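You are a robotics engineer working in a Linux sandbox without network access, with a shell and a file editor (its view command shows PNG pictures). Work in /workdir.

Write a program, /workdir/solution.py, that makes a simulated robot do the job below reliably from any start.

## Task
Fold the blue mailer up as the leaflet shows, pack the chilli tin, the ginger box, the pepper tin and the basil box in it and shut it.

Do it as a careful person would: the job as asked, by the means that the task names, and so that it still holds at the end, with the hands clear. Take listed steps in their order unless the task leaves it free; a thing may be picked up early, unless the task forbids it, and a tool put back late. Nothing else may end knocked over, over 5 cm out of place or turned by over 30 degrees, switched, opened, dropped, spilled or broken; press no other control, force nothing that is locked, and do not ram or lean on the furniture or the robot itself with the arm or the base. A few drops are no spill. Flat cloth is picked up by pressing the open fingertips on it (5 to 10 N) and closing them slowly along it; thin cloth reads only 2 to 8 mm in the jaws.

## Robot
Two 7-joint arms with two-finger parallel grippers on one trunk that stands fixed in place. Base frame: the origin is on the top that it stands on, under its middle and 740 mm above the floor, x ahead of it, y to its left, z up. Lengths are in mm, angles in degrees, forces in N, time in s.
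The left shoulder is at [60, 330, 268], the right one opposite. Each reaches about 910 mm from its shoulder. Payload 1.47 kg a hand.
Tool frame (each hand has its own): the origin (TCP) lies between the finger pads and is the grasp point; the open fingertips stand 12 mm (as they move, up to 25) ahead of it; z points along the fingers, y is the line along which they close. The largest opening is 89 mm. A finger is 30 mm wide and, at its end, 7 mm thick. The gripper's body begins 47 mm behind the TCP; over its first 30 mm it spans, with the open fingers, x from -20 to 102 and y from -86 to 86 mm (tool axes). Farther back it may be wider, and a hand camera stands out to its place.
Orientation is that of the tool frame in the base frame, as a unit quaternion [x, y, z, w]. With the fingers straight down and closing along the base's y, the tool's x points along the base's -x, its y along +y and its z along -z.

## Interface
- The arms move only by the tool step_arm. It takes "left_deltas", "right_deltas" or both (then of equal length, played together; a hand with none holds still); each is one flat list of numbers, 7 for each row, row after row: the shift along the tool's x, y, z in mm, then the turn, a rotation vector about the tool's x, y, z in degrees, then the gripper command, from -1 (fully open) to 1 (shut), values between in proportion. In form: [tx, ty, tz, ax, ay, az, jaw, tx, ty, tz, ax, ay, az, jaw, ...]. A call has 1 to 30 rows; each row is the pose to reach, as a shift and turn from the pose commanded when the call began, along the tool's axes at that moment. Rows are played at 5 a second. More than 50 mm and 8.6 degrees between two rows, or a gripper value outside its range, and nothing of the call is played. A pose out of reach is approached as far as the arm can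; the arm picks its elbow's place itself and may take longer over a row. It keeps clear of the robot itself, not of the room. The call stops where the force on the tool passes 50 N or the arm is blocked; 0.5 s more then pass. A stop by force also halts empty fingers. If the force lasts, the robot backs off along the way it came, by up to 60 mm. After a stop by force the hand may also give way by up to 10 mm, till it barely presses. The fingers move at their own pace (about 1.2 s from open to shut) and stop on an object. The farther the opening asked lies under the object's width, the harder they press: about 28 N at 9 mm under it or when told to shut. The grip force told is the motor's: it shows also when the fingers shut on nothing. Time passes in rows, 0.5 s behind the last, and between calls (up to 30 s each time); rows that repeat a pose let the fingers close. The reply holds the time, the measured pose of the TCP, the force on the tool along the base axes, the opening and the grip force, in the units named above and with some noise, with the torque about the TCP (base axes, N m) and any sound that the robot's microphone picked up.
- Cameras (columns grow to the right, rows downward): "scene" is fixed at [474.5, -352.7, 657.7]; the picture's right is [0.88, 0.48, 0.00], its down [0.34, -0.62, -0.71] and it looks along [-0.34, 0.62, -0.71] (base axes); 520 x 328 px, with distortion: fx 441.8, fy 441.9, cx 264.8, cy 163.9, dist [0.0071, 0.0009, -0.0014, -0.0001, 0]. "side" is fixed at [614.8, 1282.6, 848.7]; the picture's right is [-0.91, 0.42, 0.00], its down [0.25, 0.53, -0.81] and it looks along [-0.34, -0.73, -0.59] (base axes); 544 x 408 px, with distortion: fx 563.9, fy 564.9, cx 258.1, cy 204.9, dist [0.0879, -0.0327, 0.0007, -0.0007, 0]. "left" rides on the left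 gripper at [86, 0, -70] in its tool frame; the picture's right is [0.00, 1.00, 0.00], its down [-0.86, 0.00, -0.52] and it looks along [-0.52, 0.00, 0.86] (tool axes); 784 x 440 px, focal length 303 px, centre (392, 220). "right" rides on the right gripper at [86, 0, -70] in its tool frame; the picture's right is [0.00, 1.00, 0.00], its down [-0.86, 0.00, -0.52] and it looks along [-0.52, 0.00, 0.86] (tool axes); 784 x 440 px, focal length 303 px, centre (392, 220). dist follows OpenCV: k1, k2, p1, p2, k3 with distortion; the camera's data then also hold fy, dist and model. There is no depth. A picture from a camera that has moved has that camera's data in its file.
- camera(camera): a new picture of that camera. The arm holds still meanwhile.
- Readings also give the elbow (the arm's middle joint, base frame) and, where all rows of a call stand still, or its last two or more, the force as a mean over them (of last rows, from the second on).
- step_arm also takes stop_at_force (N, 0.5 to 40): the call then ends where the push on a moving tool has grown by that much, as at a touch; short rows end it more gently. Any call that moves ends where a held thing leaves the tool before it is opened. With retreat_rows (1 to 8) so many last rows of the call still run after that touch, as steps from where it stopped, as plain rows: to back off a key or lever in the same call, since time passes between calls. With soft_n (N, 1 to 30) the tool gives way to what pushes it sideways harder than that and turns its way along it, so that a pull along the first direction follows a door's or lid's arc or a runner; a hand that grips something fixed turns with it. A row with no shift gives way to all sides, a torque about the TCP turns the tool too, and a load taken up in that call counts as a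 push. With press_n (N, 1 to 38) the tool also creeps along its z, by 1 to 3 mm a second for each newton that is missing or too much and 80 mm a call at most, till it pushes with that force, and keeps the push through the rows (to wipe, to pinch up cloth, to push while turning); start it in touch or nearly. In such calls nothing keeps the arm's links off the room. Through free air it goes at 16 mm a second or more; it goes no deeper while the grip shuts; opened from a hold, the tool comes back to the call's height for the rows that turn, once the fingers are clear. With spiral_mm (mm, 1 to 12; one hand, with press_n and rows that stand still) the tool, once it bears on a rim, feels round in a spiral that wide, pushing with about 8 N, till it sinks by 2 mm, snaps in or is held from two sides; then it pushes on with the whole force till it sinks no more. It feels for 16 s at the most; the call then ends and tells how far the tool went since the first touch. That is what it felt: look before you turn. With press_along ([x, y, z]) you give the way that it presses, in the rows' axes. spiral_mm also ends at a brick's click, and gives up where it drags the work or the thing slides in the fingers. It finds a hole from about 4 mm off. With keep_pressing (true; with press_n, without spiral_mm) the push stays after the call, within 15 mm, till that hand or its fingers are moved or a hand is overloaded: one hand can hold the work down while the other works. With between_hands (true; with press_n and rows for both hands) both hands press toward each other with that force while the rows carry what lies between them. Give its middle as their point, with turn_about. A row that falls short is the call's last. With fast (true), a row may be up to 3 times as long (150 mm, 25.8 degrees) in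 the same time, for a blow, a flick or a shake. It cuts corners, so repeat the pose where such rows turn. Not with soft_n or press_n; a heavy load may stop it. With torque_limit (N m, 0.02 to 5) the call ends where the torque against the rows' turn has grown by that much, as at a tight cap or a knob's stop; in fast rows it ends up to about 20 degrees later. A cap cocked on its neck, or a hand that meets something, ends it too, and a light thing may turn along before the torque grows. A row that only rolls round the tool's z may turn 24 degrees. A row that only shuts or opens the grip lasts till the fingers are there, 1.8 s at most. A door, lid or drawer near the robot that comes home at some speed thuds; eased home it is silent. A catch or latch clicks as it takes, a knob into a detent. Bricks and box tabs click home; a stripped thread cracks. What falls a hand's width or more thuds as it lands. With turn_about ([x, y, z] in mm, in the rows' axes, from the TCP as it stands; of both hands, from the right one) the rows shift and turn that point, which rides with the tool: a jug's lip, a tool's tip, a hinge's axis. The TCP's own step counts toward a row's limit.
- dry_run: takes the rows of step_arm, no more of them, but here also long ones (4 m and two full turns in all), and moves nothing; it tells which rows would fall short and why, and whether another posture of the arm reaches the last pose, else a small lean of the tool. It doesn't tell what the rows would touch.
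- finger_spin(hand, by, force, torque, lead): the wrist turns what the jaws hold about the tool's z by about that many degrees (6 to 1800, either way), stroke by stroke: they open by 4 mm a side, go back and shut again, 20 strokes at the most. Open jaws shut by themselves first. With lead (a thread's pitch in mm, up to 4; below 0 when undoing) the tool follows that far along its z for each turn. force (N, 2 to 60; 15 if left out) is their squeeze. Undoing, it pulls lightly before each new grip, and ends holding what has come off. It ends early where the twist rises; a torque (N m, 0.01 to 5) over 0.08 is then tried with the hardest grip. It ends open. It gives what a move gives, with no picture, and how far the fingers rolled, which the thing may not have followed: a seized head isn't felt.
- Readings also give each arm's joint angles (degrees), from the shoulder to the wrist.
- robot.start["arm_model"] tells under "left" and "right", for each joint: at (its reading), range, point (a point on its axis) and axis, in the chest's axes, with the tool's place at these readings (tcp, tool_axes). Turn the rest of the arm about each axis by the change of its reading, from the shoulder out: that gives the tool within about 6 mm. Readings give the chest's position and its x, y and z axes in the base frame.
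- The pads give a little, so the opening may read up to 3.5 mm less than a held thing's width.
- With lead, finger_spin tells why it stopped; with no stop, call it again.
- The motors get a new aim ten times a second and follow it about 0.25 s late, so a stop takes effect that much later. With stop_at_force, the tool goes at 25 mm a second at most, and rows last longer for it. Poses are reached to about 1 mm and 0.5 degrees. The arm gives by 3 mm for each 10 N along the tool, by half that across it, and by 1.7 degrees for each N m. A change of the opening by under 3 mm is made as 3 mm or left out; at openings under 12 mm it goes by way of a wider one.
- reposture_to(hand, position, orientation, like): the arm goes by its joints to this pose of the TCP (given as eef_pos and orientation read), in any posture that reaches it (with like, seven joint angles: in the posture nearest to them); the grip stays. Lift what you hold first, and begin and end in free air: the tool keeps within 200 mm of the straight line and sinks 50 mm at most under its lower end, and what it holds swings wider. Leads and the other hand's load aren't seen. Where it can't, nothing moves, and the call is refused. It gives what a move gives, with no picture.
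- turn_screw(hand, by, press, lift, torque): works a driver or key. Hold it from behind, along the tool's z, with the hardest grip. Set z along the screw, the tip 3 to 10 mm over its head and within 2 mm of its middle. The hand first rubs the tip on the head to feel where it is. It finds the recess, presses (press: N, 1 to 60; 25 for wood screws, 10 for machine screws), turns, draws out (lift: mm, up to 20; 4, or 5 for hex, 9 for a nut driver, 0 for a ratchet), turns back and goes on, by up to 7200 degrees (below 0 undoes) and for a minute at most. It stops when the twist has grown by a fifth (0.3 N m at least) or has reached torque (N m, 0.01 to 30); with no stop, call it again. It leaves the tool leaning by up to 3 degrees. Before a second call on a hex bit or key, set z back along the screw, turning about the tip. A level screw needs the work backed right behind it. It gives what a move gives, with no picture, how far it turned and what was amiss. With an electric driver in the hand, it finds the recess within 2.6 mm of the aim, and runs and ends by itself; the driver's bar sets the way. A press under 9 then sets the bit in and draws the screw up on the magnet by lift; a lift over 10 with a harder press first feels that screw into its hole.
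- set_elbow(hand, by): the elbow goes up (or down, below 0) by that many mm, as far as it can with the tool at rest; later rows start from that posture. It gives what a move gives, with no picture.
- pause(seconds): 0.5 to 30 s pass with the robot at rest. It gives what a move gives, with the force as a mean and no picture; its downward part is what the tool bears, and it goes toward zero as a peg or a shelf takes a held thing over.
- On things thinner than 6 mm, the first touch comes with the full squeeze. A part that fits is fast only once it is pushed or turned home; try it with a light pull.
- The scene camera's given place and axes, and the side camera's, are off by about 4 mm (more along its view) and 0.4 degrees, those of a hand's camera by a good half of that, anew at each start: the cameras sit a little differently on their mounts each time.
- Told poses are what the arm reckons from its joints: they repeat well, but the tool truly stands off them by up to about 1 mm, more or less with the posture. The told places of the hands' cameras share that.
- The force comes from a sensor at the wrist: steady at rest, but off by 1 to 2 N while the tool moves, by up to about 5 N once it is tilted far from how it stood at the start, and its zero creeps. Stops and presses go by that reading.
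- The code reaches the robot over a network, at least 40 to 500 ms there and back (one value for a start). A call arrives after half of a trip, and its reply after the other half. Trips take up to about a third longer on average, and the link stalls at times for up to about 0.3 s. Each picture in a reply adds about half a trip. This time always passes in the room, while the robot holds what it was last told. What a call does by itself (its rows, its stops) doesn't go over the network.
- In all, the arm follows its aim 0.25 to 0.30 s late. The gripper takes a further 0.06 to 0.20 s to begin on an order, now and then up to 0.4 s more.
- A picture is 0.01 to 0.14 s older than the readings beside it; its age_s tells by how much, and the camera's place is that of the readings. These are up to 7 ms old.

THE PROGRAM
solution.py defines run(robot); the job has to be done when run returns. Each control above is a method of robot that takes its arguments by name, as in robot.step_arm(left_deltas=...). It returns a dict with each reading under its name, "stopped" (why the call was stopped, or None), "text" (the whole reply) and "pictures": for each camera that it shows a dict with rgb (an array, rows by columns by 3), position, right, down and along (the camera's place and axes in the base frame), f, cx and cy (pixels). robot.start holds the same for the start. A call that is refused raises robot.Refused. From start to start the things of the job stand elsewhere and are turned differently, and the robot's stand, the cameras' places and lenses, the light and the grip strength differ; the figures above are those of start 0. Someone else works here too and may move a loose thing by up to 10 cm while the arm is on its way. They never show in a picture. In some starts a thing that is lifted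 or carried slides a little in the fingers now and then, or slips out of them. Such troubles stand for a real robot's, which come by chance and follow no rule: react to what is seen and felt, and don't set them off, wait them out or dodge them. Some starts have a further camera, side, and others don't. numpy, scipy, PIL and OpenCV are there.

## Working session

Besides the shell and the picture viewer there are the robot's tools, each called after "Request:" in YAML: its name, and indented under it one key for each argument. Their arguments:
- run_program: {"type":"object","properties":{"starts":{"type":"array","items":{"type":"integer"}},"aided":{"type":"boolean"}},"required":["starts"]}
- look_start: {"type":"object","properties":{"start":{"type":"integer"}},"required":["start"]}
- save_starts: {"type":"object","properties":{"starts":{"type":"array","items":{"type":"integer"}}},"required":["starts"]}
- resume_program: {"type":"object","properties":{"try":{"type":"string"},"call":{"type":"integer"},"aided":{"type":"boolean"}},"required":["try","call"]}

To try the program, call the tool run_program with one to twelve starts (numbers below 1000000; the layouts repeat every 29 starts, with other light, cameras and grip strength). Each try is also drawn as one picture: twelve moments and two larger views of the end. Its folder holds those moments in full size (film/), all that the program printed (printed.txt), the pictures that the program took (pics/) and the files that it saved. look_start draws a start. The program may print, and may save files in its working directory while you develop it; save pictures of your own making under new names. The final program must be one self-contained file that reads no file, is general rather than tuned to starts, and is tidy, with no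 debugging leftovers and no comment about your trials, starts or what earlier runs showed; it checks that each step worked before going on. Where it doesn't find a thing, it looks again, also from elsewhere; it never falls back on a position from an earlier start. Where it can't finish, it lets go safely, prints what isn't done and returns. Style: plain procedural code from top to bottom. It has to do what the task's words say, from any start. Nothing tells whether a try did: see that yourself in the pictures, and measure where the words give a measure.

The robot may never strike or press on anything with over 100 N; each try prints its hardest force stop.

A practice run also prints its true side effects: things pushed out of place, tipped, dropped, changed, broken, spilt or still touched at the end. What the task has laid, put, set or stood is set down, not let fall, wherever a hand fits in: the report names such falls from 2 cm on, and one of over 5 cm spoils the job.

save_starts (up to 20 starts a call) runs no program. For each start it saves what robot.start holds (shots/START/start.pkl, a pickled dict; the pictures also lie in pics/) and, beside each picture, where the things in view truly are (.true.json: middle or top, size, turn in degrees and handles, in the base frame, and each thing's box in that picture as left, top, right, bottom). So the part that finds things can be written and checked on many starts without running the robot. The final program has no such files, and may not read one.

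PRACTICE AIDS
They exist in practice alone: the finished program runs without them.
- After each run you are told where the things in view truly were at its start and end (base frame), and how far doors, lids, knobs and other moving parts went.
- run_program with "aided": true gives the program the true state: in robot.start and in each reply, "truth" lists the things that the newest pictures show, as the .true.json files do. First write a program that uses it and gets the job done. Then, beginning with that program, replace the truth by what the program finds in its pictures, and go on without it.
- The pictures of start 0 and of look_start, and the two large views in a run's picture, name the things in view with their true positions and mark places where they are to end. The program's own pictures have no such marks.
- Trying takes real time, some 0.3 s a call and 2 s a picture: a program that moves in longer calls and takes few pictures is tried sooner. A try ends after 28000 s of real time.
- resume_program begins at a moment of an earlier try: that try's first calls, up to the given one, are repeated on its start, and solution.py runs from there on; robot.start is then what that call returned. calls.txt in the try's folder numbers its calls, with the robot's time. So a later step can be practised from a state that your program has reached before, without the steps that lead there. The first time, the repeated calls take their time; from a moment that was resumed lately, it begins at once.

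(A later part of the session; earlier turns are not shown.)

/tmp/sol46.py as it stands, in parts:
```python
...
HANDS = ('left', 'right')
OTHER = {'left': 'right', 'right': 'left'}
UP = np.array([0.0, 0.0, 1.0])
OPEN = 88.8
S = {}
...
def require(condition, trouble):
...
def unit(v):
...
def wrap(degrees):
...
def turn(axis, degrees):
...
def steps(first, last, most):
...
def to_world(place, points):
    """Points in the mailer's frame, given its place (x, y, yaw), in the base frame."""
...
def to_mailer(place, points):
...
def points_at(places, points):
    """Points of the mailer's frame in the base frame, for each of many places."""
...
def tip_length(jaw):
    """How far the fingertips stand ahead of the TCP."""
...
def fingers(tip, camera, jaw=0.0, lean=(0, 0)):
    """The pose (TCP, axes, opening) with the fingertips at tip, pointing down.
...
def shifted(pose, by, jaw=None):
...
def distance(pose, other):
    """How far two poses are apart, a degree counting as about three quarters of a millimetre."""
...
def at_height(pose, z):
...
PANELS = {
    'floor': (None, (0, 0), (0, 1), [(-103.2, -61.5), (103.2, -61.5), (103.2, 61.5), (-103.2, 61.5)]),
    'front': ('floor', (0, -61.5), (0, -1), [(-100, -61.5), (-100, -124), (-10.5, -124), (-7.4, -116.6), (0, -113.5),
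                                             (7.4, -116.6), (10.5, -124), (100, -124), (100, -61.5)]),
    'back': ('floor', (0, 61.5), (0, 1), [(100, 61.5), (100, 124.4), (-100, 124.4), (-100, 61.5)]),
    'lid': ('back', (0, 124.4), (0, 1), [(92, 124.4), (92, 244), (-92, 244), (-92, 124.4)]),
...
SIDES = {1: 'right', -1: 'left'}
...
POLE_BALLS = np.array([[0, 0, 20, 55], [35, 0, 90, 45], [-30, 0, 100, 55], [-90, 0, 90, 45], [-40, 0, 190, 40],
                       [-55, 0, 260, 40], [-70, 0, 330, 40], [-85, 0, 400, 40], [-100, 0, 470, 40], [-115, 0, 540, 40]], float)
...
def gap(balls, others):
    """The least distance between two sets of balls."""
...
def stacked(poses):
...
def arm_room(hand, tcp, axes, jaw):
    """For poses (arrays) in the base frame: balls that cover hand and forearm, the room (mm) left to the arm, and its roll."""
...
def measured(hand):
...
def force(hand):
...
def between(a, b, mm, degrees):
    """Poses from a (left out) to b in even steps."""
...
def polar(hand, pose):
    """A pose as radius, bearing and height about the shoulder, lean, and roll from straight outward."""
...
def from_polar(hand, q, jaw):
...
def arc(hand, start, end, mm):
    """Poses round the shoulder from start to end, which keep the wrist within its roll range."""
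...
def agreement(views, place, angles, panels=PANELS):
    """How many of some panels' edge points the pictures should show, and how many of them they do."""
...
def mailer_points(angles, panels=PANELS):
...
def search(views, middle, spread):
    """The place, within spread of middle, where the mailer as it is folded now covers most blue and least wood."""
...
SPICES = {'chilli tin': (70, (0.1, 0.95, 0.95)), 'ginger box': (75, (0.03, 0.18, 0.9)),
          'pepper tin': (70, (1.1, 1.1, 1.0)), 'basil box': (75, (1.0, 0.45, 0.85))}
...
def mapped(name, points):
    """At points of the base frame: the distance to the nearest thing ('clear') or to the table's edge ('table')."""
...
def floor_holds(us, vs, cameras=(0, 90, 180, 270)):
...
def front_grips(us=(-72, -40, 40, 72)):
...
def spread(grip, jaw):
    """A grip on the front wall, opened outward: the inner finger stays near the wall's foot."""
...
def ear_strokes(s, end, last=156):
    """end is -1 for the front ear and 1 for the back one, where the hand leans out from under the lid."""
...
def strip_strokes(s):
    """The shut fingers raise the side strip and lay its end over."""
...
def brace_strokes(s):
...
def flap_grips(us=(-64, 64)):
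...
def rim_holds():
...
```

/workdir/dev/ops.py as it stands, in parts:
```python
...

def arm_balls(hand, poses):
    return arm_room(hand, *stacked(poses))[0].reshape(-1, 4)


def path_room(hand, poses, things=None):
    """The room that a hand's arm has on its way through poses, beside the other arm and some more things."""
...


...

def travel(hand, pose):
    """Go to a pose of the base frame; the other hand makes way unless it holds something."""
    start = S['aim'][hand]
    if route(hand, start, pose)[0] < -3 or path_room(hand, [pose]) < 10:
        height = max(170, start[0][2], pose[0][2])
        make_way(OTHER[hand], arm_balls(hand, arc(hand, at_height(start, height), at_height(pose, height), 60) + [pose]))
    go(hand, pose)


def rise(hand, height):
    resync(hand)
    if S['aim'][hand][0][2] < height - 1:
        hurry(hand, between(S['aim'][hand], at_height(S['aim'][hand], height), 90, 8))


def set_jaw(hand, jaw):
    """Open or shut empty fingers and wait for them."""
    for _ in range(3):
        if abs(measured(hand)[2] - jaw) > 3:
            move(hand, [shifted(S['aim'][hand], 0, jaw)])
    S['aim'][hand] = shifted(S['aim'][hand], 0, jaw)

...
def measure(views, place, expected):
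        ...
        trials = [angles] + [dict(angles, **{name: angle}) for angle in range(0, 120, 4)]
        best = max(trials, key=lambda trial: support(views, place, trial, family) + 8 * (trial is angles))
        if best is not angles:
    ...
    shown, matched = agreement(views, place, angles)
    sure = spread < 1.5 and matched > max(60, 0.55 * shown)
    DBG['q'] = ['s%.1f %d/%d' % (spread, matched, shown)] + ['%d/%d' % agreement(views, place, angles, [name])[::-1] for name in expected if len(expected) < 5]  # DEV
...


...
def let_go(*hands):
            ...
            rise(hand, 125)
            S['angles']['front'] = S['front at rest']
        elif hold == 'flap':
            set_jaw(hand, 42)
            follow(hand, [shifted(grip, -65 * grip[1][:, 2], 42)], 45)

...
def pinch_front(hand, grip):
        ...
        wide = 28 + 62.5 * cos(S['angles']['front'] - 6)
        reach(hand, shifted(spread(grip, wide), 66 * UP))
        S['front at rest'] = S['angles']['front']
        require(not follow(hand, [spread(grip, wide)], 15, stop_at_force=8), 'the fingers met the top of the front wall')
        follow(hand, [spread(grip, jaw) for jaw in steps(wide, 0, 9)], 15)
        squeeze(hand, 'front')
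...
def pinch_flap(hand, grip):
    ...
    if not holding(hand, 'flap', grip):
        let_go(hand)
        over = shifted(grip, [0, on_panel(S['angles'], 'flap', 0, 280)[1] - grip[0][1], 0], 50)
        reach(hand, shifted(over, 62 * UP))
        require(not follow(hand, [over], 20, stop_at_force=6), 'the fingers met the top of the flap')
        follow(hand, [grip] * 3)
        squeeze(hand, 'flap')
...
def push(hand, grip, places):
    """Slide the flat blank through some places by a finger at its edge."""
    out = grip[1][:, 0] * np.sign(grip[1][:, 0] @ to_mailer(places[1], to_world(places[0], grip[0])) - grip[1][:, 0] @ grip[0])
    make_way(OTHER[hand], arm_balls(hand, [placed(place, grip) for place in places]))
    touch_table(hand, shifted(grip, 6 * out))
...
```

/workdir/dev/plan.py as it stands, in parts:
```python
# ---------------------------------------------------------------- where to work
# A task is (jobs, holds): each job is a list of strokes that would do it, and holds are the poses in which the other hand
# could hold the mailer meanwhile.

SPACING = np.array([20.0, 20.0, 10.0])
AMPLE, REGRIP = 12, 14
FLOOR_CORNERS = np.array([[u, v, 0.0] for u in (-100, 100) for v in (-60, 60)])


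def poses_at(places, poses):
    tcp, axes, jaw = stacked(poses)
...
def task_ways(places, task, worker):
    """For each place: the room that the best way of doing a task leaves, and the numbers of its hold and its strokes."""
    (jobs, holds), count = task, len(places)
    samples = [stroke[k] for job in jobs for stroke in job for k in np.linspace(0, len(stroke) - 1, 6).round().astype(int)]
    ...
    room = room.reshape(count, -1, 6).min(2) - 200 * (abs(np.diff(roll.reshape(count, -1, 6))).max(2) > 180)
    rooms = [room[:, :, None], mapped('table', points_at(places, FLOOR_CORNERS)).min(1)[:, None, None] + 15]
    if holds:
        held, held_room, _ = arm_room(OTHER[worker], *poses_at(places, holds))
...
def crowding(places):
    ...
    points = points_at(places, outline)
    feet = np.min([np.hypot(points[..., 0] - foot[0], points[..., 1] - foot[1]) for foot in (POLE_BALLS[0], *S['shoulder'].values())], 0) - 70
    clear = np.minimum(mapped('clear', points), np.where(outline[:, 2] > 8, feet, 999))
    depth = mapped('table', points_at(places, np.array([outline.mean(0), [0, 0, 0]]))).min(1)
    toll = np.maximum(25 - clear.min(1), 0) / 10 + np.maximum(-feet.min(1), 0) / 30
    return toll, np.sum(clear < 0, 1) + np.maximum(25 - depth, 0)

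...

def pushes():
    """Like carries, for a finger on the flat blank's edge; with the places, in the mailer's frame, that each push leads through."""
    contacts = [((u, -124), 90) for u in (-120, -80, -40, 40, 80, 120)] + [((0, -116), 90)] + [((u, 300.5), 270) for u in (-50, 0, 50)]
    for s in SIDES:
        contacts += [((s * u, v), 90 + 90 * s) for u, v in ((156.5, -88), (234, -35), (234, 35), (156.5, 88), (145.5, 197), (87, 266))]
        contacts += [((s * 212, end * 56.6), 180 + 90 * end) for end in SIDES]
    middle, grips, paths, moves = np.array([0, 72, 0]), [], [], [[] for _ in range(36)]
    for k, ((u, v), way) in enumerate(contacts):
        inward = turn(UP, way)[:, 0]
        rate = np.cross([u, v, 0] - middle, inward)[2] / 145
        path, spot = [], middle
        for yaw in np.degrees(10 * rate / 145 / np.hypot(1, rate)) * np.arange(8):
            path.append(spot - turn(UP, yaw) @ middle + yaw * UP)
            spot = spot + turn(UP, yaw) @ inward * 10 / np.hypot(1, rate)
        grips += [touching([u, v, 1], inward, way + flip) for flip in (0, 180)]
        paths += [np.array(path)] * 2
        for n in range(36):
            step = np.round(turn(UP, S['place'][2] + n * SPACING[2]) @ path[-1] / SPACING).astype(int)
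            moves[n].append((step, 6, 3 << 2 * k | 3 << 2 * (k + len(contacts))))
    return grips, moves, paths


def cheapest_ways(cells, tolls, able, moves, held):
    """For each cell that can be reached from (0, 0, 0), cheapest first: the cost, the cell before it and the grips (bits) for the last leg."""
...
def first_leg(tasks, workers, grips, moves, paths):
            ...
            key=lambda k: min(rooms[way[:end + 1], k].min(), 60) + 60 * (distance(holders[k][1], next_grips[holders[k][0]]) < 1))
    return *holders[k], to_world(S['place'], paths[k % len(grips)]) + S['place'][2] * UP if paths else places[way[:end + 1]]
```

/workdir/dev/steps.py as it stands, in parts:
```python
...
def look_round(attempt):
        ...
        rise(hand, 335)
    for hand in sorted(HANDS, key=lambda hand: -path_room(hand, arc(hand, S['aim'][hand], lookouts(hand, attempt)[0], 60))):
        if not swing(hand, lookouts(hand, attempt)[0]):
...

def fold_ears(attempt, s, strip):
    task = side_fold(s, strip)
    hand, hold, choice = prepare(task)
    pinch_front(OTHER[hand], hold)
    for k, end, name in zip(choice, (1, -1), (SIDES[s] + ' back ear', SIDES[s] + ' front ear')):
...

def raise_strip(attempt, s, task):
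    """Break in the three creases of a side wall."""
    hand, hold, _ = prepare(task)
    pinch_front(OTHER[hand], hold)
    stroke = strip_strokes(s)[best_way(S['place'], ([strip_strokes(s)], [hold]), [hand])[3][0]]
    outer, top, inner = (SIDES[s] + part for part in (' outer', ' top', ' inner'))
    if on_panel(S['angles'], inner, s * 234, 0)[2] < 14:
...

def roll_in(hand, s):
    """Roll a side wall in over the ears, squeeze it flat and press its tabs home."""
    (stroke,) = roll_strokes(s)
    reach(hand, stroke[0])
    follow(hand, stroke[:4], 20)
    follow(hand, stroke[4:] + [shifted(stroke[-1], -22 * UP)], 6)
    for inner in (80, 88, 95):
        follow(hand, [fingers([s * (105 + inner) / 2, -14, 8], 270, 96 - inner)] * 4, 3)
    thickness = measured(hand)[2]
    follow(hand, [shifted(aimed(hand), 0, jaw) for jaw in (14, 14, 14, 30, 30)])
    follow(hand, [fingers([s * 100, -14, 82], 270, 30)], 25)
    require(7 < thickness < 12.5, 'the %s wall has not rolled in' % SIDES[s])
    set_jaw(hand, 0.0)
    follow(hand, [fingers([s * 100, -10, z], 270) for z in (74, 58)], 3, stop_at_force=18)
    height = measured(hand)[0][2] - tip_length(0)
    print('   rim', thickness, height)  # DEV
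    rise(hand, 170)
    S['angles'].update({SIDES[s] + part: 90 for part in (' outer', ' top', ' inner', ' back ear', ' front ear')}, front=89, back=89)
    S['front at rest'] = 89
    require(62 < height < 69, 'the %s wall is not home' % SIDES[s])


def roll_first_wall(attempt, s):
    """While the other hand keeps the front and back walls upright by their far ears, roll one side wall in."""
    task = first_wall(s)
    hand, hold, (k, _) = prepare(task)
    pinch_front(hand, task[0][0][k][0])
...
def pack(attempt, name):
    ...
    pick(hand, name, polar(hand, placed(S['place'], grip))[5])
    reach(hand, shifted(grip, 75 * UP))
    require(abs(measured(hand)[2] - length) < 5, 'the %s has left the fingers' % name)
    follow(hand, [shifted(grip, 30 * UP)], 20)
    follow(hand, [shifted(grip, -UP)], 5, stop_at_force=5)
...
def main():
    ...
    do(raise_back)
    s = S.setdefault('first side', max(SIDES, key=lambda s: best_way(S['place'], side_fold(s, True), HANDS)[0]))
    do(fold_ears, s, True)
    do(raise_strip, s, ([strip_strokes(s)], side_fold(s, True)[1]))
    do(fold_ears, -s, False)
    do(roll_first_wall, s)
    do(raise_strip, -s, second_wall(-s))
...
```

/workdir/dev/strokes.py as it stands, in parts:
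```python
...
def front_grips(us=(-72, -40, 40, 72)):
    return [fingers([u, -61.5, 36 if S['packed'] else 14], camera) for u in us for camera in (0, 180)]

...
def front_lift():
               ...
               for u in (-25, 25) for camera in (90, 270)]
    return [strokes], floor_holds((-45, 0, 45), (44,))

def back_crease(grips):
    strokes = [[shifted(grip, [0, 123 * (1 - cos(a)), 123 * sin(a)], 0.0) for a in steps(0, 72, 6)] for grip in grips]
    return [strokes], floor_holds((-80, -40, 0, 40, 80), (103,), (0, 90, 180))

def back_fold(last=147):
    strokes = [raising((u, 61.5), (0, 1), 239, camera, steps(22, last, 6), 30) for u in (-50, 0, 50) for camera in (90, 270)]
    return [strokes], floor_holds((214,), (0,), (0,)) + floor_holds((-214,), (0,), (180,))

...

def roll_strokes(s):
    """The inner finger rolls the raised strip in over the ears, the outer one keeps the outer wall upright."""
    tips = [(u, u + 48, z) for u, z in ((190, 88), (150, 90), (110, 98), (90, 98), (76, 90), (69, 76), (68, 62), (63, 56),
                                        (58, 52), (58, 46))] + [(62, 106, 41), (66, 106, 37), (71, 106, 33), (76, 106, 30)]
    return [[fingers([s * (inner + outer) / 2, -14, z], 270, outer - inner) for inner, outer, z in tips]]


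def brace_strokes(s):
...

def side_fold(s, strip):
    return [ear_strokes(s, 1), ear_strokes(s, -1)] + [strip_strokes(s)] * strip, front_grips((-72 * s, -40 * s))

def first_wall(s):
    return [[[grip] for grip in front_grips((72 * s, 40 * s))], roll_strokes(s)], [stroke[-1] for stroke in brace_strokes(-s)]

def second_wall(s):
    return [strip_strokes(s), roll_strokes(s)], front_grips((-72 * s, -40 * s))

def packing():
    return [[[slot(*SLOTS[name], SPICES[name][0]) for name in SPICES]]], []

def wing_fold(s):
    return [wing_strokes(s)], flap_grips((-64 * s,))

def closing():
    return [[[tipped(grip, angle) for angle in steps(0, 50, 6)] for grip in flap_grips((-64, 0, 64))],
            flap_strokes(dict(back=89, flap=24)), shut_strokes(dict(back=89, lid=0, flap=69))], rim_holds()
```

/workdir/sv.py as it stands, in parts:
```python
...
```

View /tmp/m.png

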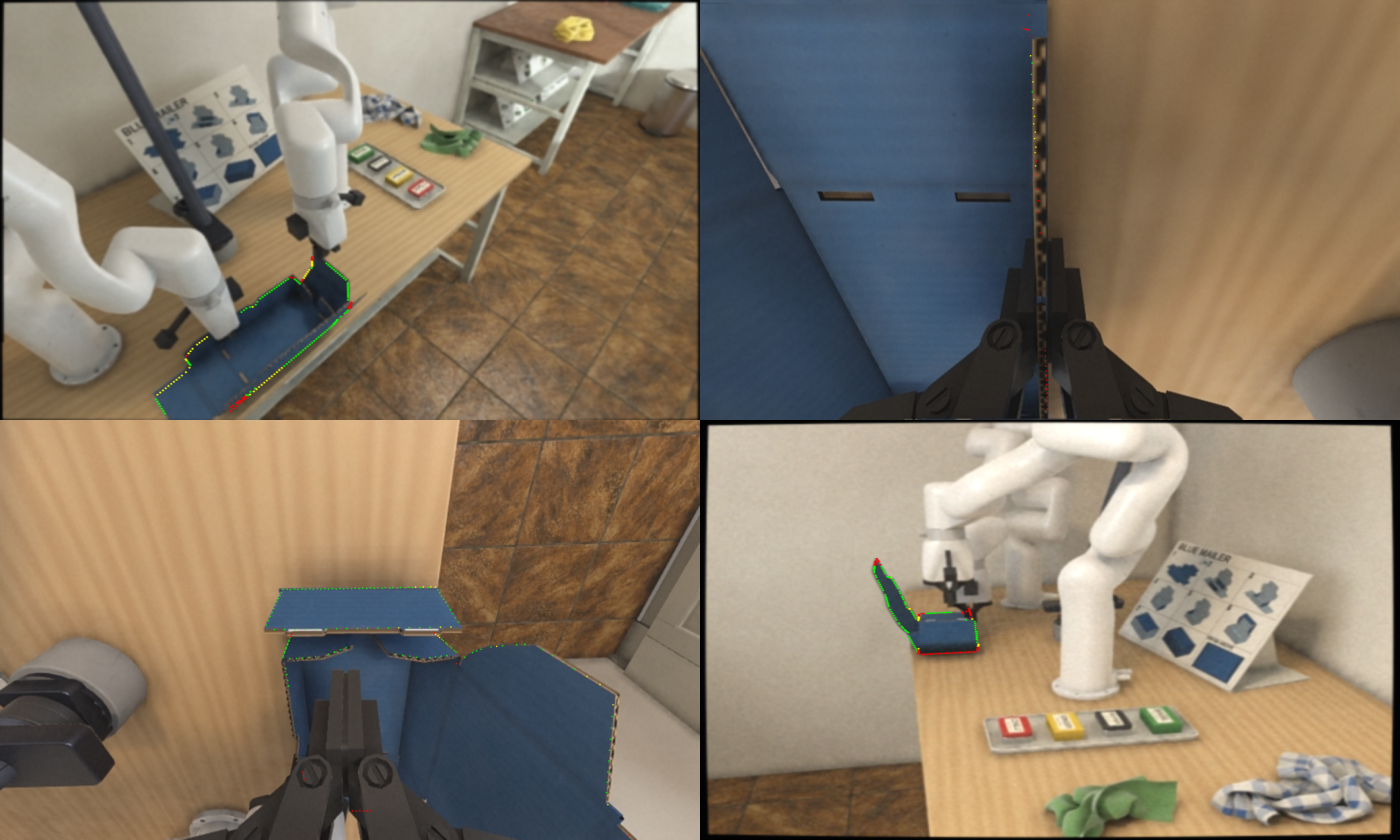

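```bash
cd /workdir && cat > ed.py <<'EOF'
"""helpers for editing: sub(file, old, new), fn(file, source) replaces or adds a function"""
import re
def sub(f,a,b):
    p=f'/workdir/dev/{f}.py'; s=open(p).read(); assert s.count(a)==1,(f,a,s.count(a)); open(p,'w').write(s.replace(a,b))
def fn(f,src,after=None):
    p=f'/workdir/dev/{f}.py'; s=open(p).read()
    for part in re.split(r'\n\n\n(?=def )',src.strip('\n')):
        name=re.match(r'def (\w+)',part).group(1); pat=lambda n:re.search(rf'^def {n}\(.*?(?=\n\n\n|\n*\Z)',s,re.S|re.M); m=pat(name)
        if m: s=s[:m.start()]+part+s[m.end():]
        else: m=pat(after); s=s[:m.end()]+'\n\n\n'+part+s[m.end():]
        after=name
    open(p,'w').write(s)
def rm(f,name):
    p=f'/workdir/dev/{f}.py'; s=open(p).read(); m=re.search(rf'^def {name}\(.*?(\n\n\n|\n*\Z)',s,re.S|re.M); open(p,'w').write(s[:m.start()]+s[m.end():])
EOF
python - <<'EOF'
from ed import *
fn('core','''
def move(hand, poses, mm=45, degrees=8, patience=2, **options):
    """Move a hand through poses of the base frame. Returns why it was stopped, or None."""
    path = []
    for pose in poses:
        path += between(path[-1] if path else S['aim'][hand], pose, mm, degrees)
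    while path:
        played, path = [S['aim'][hand]] + path[:30], path[30:]
        tcp, axes, _ = played[0]
        rows = [np.r_[axes.T @ (p - tcp), np.degrees(Rotation.from_matrix(axes.T @ r).as_rotvec()), np.clip(1 - 2 * jaw / OPEN, -1, 1)]
                for p, r, jaw in played[1:]]
        S['reply'] = S['robot'].step_arm(**{hand + '_deltas': np.ravel(rows).tolist()}, **options)
        stopped, S['aim'][hand] = S['reply']['stopped'], played[-1]
        if stopped:
            line = [(row, pose) for row in range(1, len(played)) for pose in between(played[row - 1], played[row], 0.3, 0.5)]
            row, nearest = min(line, key=lambda entry: distance(entry[1], measured(hand)))
            S['aim'][hand] = nearest if "row's line" in stopped else measured(hand)[:2] + nearest[2:]
            if 'held thing' in stopped and not S['hold'][hand]:
                return move(hand, played[row:] + path, mm, degrees, patience, **options)
            if 'blocked' in stopped and patience and np.linalg.norm(force(hand)) < 8:
                return move(hand, played[row:] + path, mm / 2, degrees / 2, patience - 1, **options)
            return stopped
    return None
''')
fn('ops','''
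def path_rooms(hand, poses):
    """For each of some poses, the room that a hand's arm has: in itself, beside the other arm, beside the mailer and over it."""
    balls, room, _ = arm_room(hand, *stacked(poses))
    if S['hold'][hand] == 'spice':
        balls[:, :2, 3] += 15
        room = np.minimum(room, np.maximum(mapped('table', balls[:, 0]) / 4 - 10, -10))
    other, mailer = arm_balls(OTHER[hand], [S['aim'][OTHER[hand]]]), mailer_balls()
    return np.stack([room + 20, gap(balls, other), gap(balls[:, 2:-4], mailer) + 10, gap(balls[:, :2], mailer) + 8], 1)


def route(hand, start, end):
    """The lowest way round the shoulder from over one pose to over another: its spare room and its stops."""
    tight, best = path_rooms(hand, [start, end]) + [-3, -3, -3, 99], None
    for _, height, aside, out in sorted((height + 4 * abs(aside) + abs(out) + 100 * bool(aside or out), height, aside, out)
                                        for height in (80, 125, 170, 230, 295, 345) for aside in (0, 20, -20, 45, -45)
                                        for out in (0, 90, -90, -250)):
        above, over = (at_height(pose, max(height, pose[0][2])) for pose in (start, end))
        away = [np.maximum(polar(hand, pose) + [out, aside, 0, 0, 0, 0], [235] + [-999] * 5) for pose in (above, over) if out or aside]
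        stops = [above] + [from_polar(hand, q, end[2]) for q in away] + [over]
        poses = [shifted(p, 0, max(start[2], end[2])) for first, last in zip(stops, stops[1:]) for p in arc(hand, first, last, 30)]
        apart = np.array([[distance(at_height(pose, 0), at_height(other, 0)) for other in (start, end)] for pose in poses])
        room = (path_rooms(hand, poses) - np.minimum((tight + apart[..., None] / 8).min(1), 20)).min()
        if best is None or room > best[0] + 3:
            best = room, stops
        if best[0] >= -3:
            break
    return best
''','arm_balls')
rm('ops','path_room')
fn('ops','''
def travel(hand, pose):
    """Go to a pose of the base frame; the other hand makes way unless it holds something."""
    start = S['aim'][hand]
    room, stops = route(hand, start, pose)
    if room < -3 or len(stops) > 2 or path_rooms(hand, [pose])[0, 1] < 15:
        height = max(170, start[0][2], pose[0][2])
        make_way(OTHER[hand], arm_balls(hand, arc(hand, at_height(start, height), at_height(pose, height), 60) + [pose]))
    go(hand, pose)


def squeeze(hand, hold):
    """Wait till the fingers have shut on a wall."""
    for _ in range(4):
        opening = measured(hand)[2]
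        move(hand, [S['aim'][hand]] * 2)
        if measured(hand)[2] > opening - 1:
            break
    S['hold'][hand] = hold
    require(1.2 < measured(hand)[2] < 12, 'the fingers have no hold on the ' + hold)
''')
sub('steps',"-path_room(hand, arc(hand, S['aim'][hand], lookouts(hand, attempt)[0], 60))):","-gap(arm_balls(hand, arc(hand, S['aim'][hand], lookouts(hand, attempt)[0], 60)),\n                                                    arm_balls(OTHER[hand], [S['aim'][OTHER[hand]]]))):")
sub('ops',"steps(wide, 0, 9)], 15)","steps(wide, 0, 14)], 15)")
sub('ops',"""            S['angles']['front'] = S['front at rest']
""","""            S['angles']['front'] = S['front at rest']
            if not S['hold'][OTHER[hand]]:
                S['place'] = S['place'] + turn(UP, S['place'][2])[:, 1] * (89 - S['front at rest']) / 3
""")
fn('strokes','''
def roll_strokes(s):
    """The inner finger rolls the raised strip in over the ears, the outer one keeps the outer wall upright."""
    tips = [(u, u + 54, z) for u, z in ((188, 84), (150, 88), (110, 94), (90, 92), (76, 85), (69, 74), (67, 61), (60, 55),
                                        (52, 52), (52, 47))] + [(60, 106, 42), (66, 106, 37), (71, 106, 33), (76, 106, 30)]
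    return [[fingers([s * (inner + outer) / 2, -14, z], 270, outer - inner) for inner, outer, z in tips]]
''')
fn('steps','''
def roll_in(hand, s):
    """Roll a side wall in over the ears, squeeze it flat, stroke its tabs into their slots and press them home."""
    (stroke,) = roll_strokes(s)
    reach(hand, stroke[0])
    follow(hand, stroke[:4], 20)
    follow(hand, stroke[4:], 6)
    for u, jaw in ((94.5, 21), (98, 12), (100, 0)):
        follow(hand, [fingers([s * u, -14, 30], 270, jaw)] * 3, 3)
    thickness = measured(hand)[2]
    follow(hand, [shifted(aimed(hand), -26 * UP)], 2.5, stop_at_force=38)
    follow(hand, [at_height(aimed(hand), measured(hand)[0][2])])
    peek('slid', [hand])  # DEV
    follow(hand, [shifted(aimed(hand), 0, jaw) for jaw in (14, 14, 44, 44)])
    follow(hand, [fingers([s * 100, -14, 82], 270, 44)], 25)
    require(7 < thickness < 12.5, 'the %s wall has not rolled in' % SIDES[s])
    set_jaw(hand, 0.0)
    follow(hand, [fingers([s * 100, -10, z], 270) for z in (74, 56)], 3, stop_at_force=22)
    height = measured(hand)[0][2] - tip_length(0)
    print('   rim', thickness, height)  # DEV
    set_jaw(hand, 30.0)
    rise(hand, 170)
    S['angles'].update({SIDES[s] + part: 90 for part in (' outer', ' top', ' inner', ' back ear', ' front ear')}, front=89, back=89)
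    S['front at rest'] = 89
    require(62 < height < 69, 'the %s wall is not home' % SIDES[s])
''')
EOF
cat > ev.py <<'EOF'
"""ev.py RUNGLOB...: measure() on recorded sees; prints the wrong or unsure ones"""
exec(open('dev/chk.py').read())
from multiprocessing import Pool
def one(d):
    R=Run(os.path.basename(d)); out=[]; E=[]
    for i in range(len(R.D['sees'])):
        if R.D['sees'][i]['step']=='survey': continue
        e,V,P,A=R.at(i); p,a,sure=measure(V,S['place'],e['expected']); err=to_mailer((0,0,p[2]),p-P) if P is not None else np.zeros(3)
        w={short(n):(round(a[n]),round(A[n])) for n in A if abs(a[n]-A[n])>(16 if 'top' in n or 'inner' in n else 6)}
        if sure: E.append(err)
        if w or not sure or abs(err).max()>3.5: out.append(f"{d[5:]} {i} {e['step']} {err} {'' if sure else 'UNSURE'} {DBG['q']} {w} n={len(e['expected'])}")
    return out,E
with Pool(2) as P: res=P.map(one,sorted(sum([glob.glob('runs/'+g) for g in sys.argv[1:]],[])),1)
for o,_ in res: print(*o,sep='\n')
E=np.vstack([e for _,e in res if e]); print(len(E),E.mean(0),E.std(0))
EOF
export OMP_NUM_THREADS=1 OPENBLAS_NUM_THREADS=1; time python ev.py '036*'
```

```text
036_start0 27 fold_ears [ 2.   2.8 -0.3] UNSURE ['s1.5 277/343'] {} n=0
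036_start0 31 fold_ears [-0.4  4.   0.2]  ['s1.2 471/573'] {} n=0
036_start2 9 crease_back [-0.5 -2.4  0.2]  ['s0.8 453/721'] {'front': (77, 52), 'rfe': (90, 0), 'back': (3, 17)} n=16
036_start2 10 crease_back [-0.4 -2.3  0.2] UNSURE ['s0.9 333/608'] {'back': (5, 17)} n=0

036_start5 16 fold_ears [0.8 1.5 0.2]  ['s0.8 636/738'] {'flap': (24, 1)} n=16
036_start5 22 raise_strip [1.4 3.9 0.9]  ['s0.8 429/607', '30/65', '5/5', '93/96'] {} n=3
036_start5 27 fold_ears [ 0.9 -0.3 -0.4]  ['s0.5 590/685', '19/26'] {'rfe': (0, 86)} n=1
036_start5 34 roll_first_wall [-2.8 14.5 -4.7] UNSURE ['s1.3 237/722'] {'lt': (101, 22), 'li': (91, 135), 'lo': (116, 90), 'rw': (64, 0), 'lw': (90, -1), 'rfe': (59, 68), 'front': (73, 86)} n=16
036_start5 35 roll_first_wall [ 1.2 -3.2  1.2]  ['s1.1 480/655'] {'li': (135, 74), 'lo': (91, 54), 'front': (83, 53)} n=0
036_start5 36 roll_first_wall [-0.1 -1.5  0.5]  ['s0.8 634/707'] {'lbe': (106, 84)} n=16
036_start5 37 roll_first_wall [ 1.7 -3.3  1.2]  ['s1.0 537/688'] {'front': (80, 52)} n=0
98 [-0.2  0.3  0.1] [0.8 1.2 0.4]
real	1m11.124s
user	1m44.641s
sys	0m0.523s
```

```bash
cd /workdir && export OMP_NUM_THREADS=1 OPENBLAS_NUM_THREADS=1; cat > /tmp/a.py <<'EOF'
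exec(open('dev/chk.py').read())
R=Run('036_start5')
for i,n in ((27,'right front ear'),(16,'flap'),(36,'left back ear'),(26,'right back ear')):
    e,V,P,A=R.at(i); p,a,_=e['got']
    print(n,A[n],[(k,)+tuple(int(x) for x in agreement(V,p,dict(a,**{n:k}),[n])[::-1]) for k in list(range(0,120,12))+[round(A[n])]])
EOF
python /tmp/a.py; python sv.py 036_start5 27 t
```

```text
right front ear 85.7 [(0, 19, 26), (12, 6, 13), (24, 3, 8), (36, 3, 8), (48, 2, 8), (60, 2, 8), (72, 2, 8), (84, 6, 6), (96, 2, 4), (108, 2, 3), (86, 5, 5)]
flap 1.4 [(0, 0, 12), (12, 11, 34), (24, 12, 35), (36, 10, 29), (48, 10, 38), (60, 10, 41), (72, 16, 59), (84, 16, 66), (96, 16, 78), (108, 16, 90), (1, 0, 9)]
left back ear 84.1 [(0, 1, 39), (12, 10, 34), (24, 7, 12), (36, 11, 16), (48, 10, 14), (60, 9, 14), (72, 9, 13), (84, 9, 13), (96, 9, 20), (108, 12, 25), (84, 9, 13)]
right back ear 81.6 [(0, 13, 22), (12, 15, 32), (24, 15, 31), (36, 9, 21), (48, 9, 13), (60, 9, 13), (72, 9, 10), (84, 9, 9), (96, 9, 9), (108, 9, 9), (82, 9, 9)]
[240.6  83.3 328.6] [240.  84. 329.] True ['s0.5 590/685', '19/26'] {'front': (91, 89.5), 'back': (72, 71.0), 'rfe': (0, 85.7), 'rbe': (82, None), 'lfe': (93, 88.2), 'lbe': (85, 83.8), 'lo': (43, 41.3), 'lt': (27, 27.1), 'li': (16, 17.5)}
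```

View /tmp/m.png

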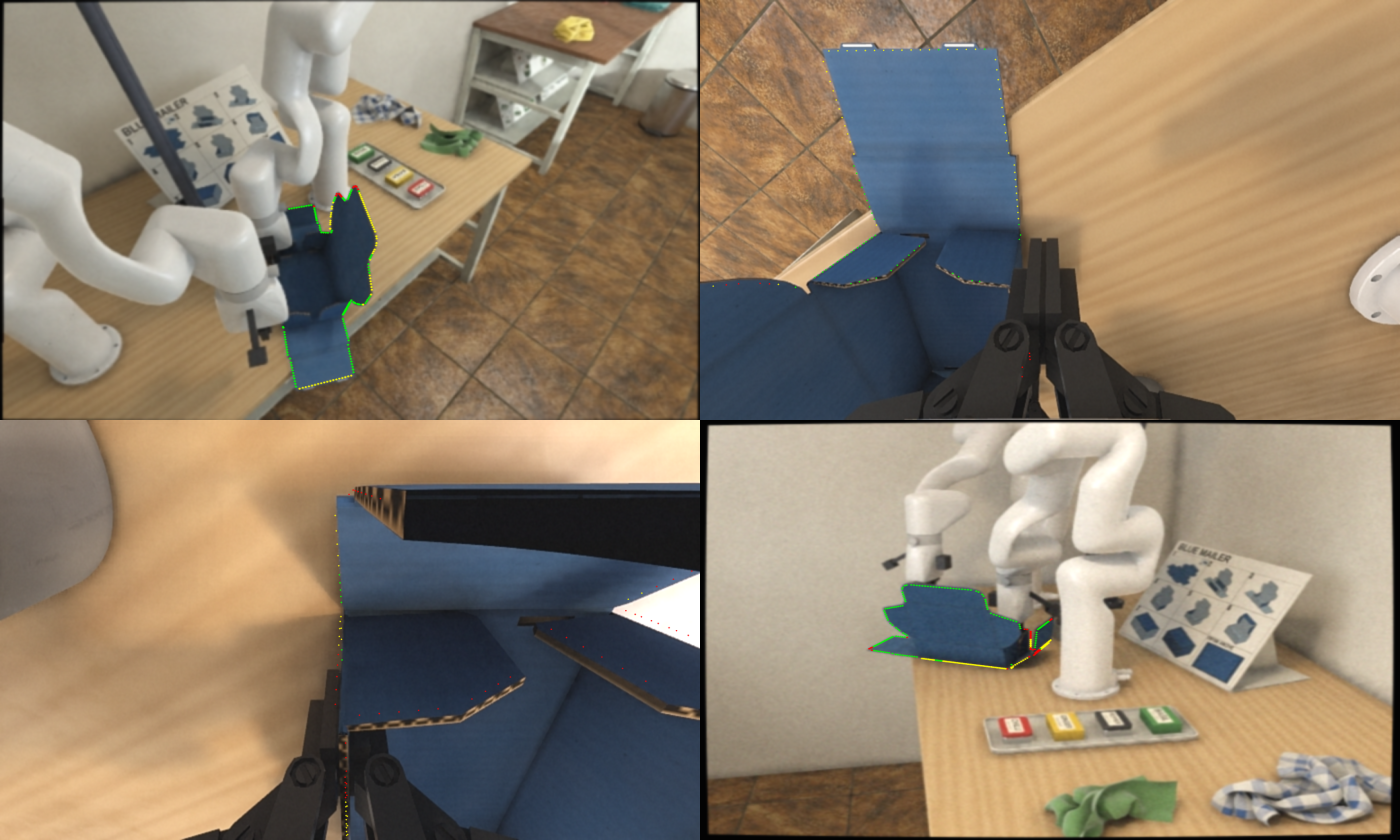

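```bash
cd /workdir && python - <<'EOF'
from ed import *
fn('ops','''
def support(views, place, angles, panels):
    shown, matched = agreement(views, place, angles, panels)
    return max(matched - 2.3 * (shown - matched), 0)
''')
sub('ops',"+ 8 * (trial is angles)","+ 10 * (trial is angles)")
sub('ops',"spread < 1.5","spread < 2")
sub('strokes',"36 if S['packed'] else 14","30")
sub('ops',"shifted(spread(grip, wide), 66 * UP)","shifted(spread(grip, wide), 50 * UP)")
fn('core','''
def touching(point, toward, camera):
    """The pose whose shut fingers reach point with the side that faces toward."""
    tcp, axes, jaw = fingers(point, camera)
    return tcp - axes @ (np.round(toward @ axes) * [15, 7, 0]), axes, jaw
''')
fn('plan','''
def pushes():
    """Like carries, for a finger on the flat blank's edge; with the places, in the mailer's frame, that each grip pushes it through."""
    contacts = [((u, -124), 90) for u in (-130, -80, -40, 40, 80, 130)] + [((u, 300.5), 270) for u in (-50, 0, 50)]
    for s in SIDES:
        contacts += [((s * u, v), 90 + 90 * s) for u, v in ((156.5, -88), (234, -35), (234, 35), (156.5, 84), (145.5, 197), (87, 266))]
        contacts += [((s * 212, end * 56.6), 180 + 90 * end) for end in SIDES]
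    grips, paths, moves = [], [], [[] for _ in range(36)]
    for k, ((u, v), way) in enumerate(contacts):
        inward = turn(UP, way)[:, 0]
        rate = np.cross([u, v, 0] - BLANK_MIDDLE, inward)[2] / 145
        path, spot = [], BLANK_MIDDLE
        for yaw in np.degrees(5 * rate / 145 / np.hypot(1, rate)) * np.arange(23):
            path.append(spot - turn(UP, yaw) @ BLANK_MIDDLE + yaw * UP)
            spot = spot + turn(UP, yaw) @ inward * 5 / np.hypot(1, rate)
        grips += [touching([u, v, 1], inward, camera) for camera in (0, 90, 180, 270)]
        paths += [np.array(path)] * 4
        ends = [round(yaw / abs(path[1][2])) for yaw in (10, 20, 30) if yaw <= abs(path[-1][2])] or [8, 20]
        for n, end in np.ndindex(36, len(ends)):
            step = np.round(turn(UP, S['place'][2] + n * SPACING[2]) @ path[ends[end]] / SPACING).astype(int)
            moves[n].append((step, 12 + ends[end] / 5, 15 << 4 * k | 15 << 4 * (k + len(contacts))))
    return grips, moves, paths
''')
sub('plan',"AMPLE, REGRIP = 12, 14","AMPLE, REGRIP = 12, 14\nBLANK_MIDDLE = np.array([0.0, 72.0, 0.0])")
sub('plan',"""    return *holders[k], to_world(S['place'], paths[k % len(grips)]) + S['place'][2] * UP if paths else places[way[:end + 1]]""",
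"""    if not paths:
        return *holders[k], places[way[:end + 1]]
    path = to_world(S['place'], paths[k % len(grips)]) + S['place'][2] * UP
    miss = np.linalg.norm(path[:, :2] - places[way[1], :2], axis=1) + 5 * abs(wrap(path[:, 2] - places[way[1], 2]))
    return *holders[k], path[:max(miss.argmin(), 3) + 1]""")
sub('ops',"""    out = grip[1][:, 0] * np.sign(grip[1][:, 0] @ to_mailer(places[1], to_world(places[0], grip[0])) - grip[1][:, 0] @ grip[0])
""","""    out = unit(BLANK_MIDDLE - to_mailer(places[0], to_world(places[1], BLANK_MIDDLE)))
""")
fn('plan','''
def from_feet(points):
    """How far points lie from the stand's pole and the arms' bases. Flat card slides under these."""
    return np.min([np.hypot(points[..., 0] - foot[0], points[..., 1] - foot[1]) for foot in (POLE_BALLS[0], *S['shoulder'].values())], 0) - 70
''','poses_at')
sub('plan',"""    feet = np.min([np.hypot(points[..., 0] - foot[0], points[..., 1] - foot[1]) for foot in (POLE_BALLS[0], *S['shoulder'].values())], 0) - 70
    clear""","""    feet = from_feet(points)
    clear""")
sub('plan',"np.maximum(-feet.min(1), 0) / 30","np.maximum(-feet.min(1), 0) / 100")
sub('plan',"np.maximum(25 - depth, 0)","np.maximum(35 - depth, 0)")
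sub('plan',"(jobs, holds), count = task, len(places)","(jobs, holds, rising), count = task, len(places)")
sub('plan',"""    rooms = [room[:, :, None], mapped('table', points_at(places, FLOOR_CORNERS)).min(1)[:, None, None] + 15]
""","""    panels = points_at(places, mailer_points(S['angles'], ['floor'] + rising))
    rooms = [room[:, :, None], mapped('table', points_at(places, FLOOR_CORNERS)).min(1)[:, None, None] + 12,
             np.minimum(from_feet(panels), mapped('clear', panels)).min(1)[:, None, None] + 12]
""")
sub('plan',"""# A task is (jobs, holds): each job is a list of strokes that would do it, and holds are the poses in which the other hand
# could hold the mailer meanwhile.""","""# A task is (jobs, holds, rising): each job is a list of strokes that would do it, holds are the poses in which the other hand
# could hold the mailer meanwhile, and rising names the panels that need free air over them.""")
sub('strokes',"floor_holds((-45, 0, 45), (44,))","floor_holds((-45, 0, 45), (44,)), ['front', 'left front ear', 'right front ear']")
sub('strokes',"(103,), (0, 90, 180))","(103,), (0, 90, 180)), list(PANELS)")
sub('strokes',"floor_holds((-214,), (0,), (180,))","floor_holds((-214,), (0,), (180,)), ['flap', 'left wing', 'right wing']")
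sub('strokes',"* strip, front_grips((-72 * s, -40 * s))","* strip, front_grips((-72 * s, -40 * s)), [SIDES[s] + ' inner'] * strip")
sub('strokes',"for stroke in brace_strokes(-s)]","for stroke in brace_strokes(-s)], []")
sub('strokes',"roll_strokes(s)], front_grips((-72 * s, -40 * s))","roll_strokes(s)], front_grips((-72 * s, -40 * s)), [SIDES[s] + ' inner']")
sub('strokes',"for name in SPICES]]], []","for name in SPICES]]], [], []")
sub('strokes',"flap_grips((-64 * s,))","flap_grips((-64 * s,)), []")
sub('strokes',"flap=69))], rim_holds()","flap=69))], rim_holds(), []")
# ears and strips as separate tasks
rm('strokes','side_fold')
fn('strokes','''
def ear_fold(s):
    return [ear_strokes(s, 1), ear_strokes(s, -1)], front_grips((-72 * s, -40 * s)), []


def strip_lift(s):
    return [strip_strokes(s)], front_grips((-72 * s, -40 * s)), [SIDES[s] + ' inner']
''','nudge')
sub('strokes',"[strip_strokes(s), roll_strokes(s)], front_grips((-72 * s, -40 * s)), [SIDES[s] + ' inner']","[roll_strokes(s)], front_grips((-72 * s, -40 * s)), []")
sub('steps',"""def fold_ears(attempt, s, strip):
    task = side_fold(s, strip)
    hand, hold, choice = prepare(task)
""","""def fold_ears(attempt, s, next_task):
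    hand, hold, choice = prepare(ear_fold(s), next_task)
""")
sub('steps',"""def raise_strip(attempt, s, task):
    \"\"\"Break in the three creases of a side wall.\"\"\"
    hand, hold, _ = prepare(task)
    pinch_front(OTHER[hand], hold)
    stroke = strip_strokes(s)[best_way(S['place'], ([strip_strokes(s)], [hold]), [hand])[3][0]]
""","""def raise_strip(attempt, s, next_task):
    \"\"\"Break in the three creases of a side wall.\"\"\"
    hand, hold, (k,) = prepare(strip_lift(s), next_task)
    pinch_front(OTHER[hand], hold)
    stroke = strip_strokes(s)[k]
""")
sub('steps',"side_fold(s, True), HANDS)[0]))","ear_fold(s), HANDS)[0]))")
sub('steps',"""    do(fold_ears, s, True)
    do(raise_strip, s, ([strip_strokes(s)], side_fold(s, True)[1]))
    do(fold_ears, -s, False)
""","""    do(fold_ears, s, strip_lift(s))
    do(raise_strip, s, ear_fold(-s))
    do(fold_ears, -s, first_wall(s))
""")
sub('steps',"""            let_go(hand)
        rise(hand, 170)
""","""            let_go(hand)
        if 1.2 < measured(hand)[2] < 14:
            set_jaw(hand, 40.0)
        rise(hand, 170)
""")
sub('steps',"reach(hand, shifted(grip, 75 * UP))","reach(hand, shifted(grip, [0, -20 - grip[0][1], 75]))")
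sub('steps',"follow(hand, [shifted(grip, 30 * UP)], 20)","follow(hand, [shifted(grip, 75 * UP), shifted(grip, 30 * UP)], 20)")
EOF
export OMP_NUM_THREADS=1 OPENBLAS_NUM_THREADS=1; (python dev/dry.py 0 21 15 24 27 > /tmp/d1.txt 2>&1 & python dev/dry.py 11 20 28 26 147 > /tmp/d2.txt 2>&1; wait); cat /tmp/d1.txt /tmp/d2.txt | awk '/^==/{st=$5; next} /route/{if($3<-8)print st,$0; next} /plan/{if($2<8)print st,$1,$2;next} /way/{if(st=="raise_front"||/no clear/)print st,$0;next} /rim/{next} /pick rooms/{next} {print}' | cut -c1-150
```

```text
Still running in the background as job /tmp/bash_jobs.1000/5da90a74ab29 (pid 6712).
```

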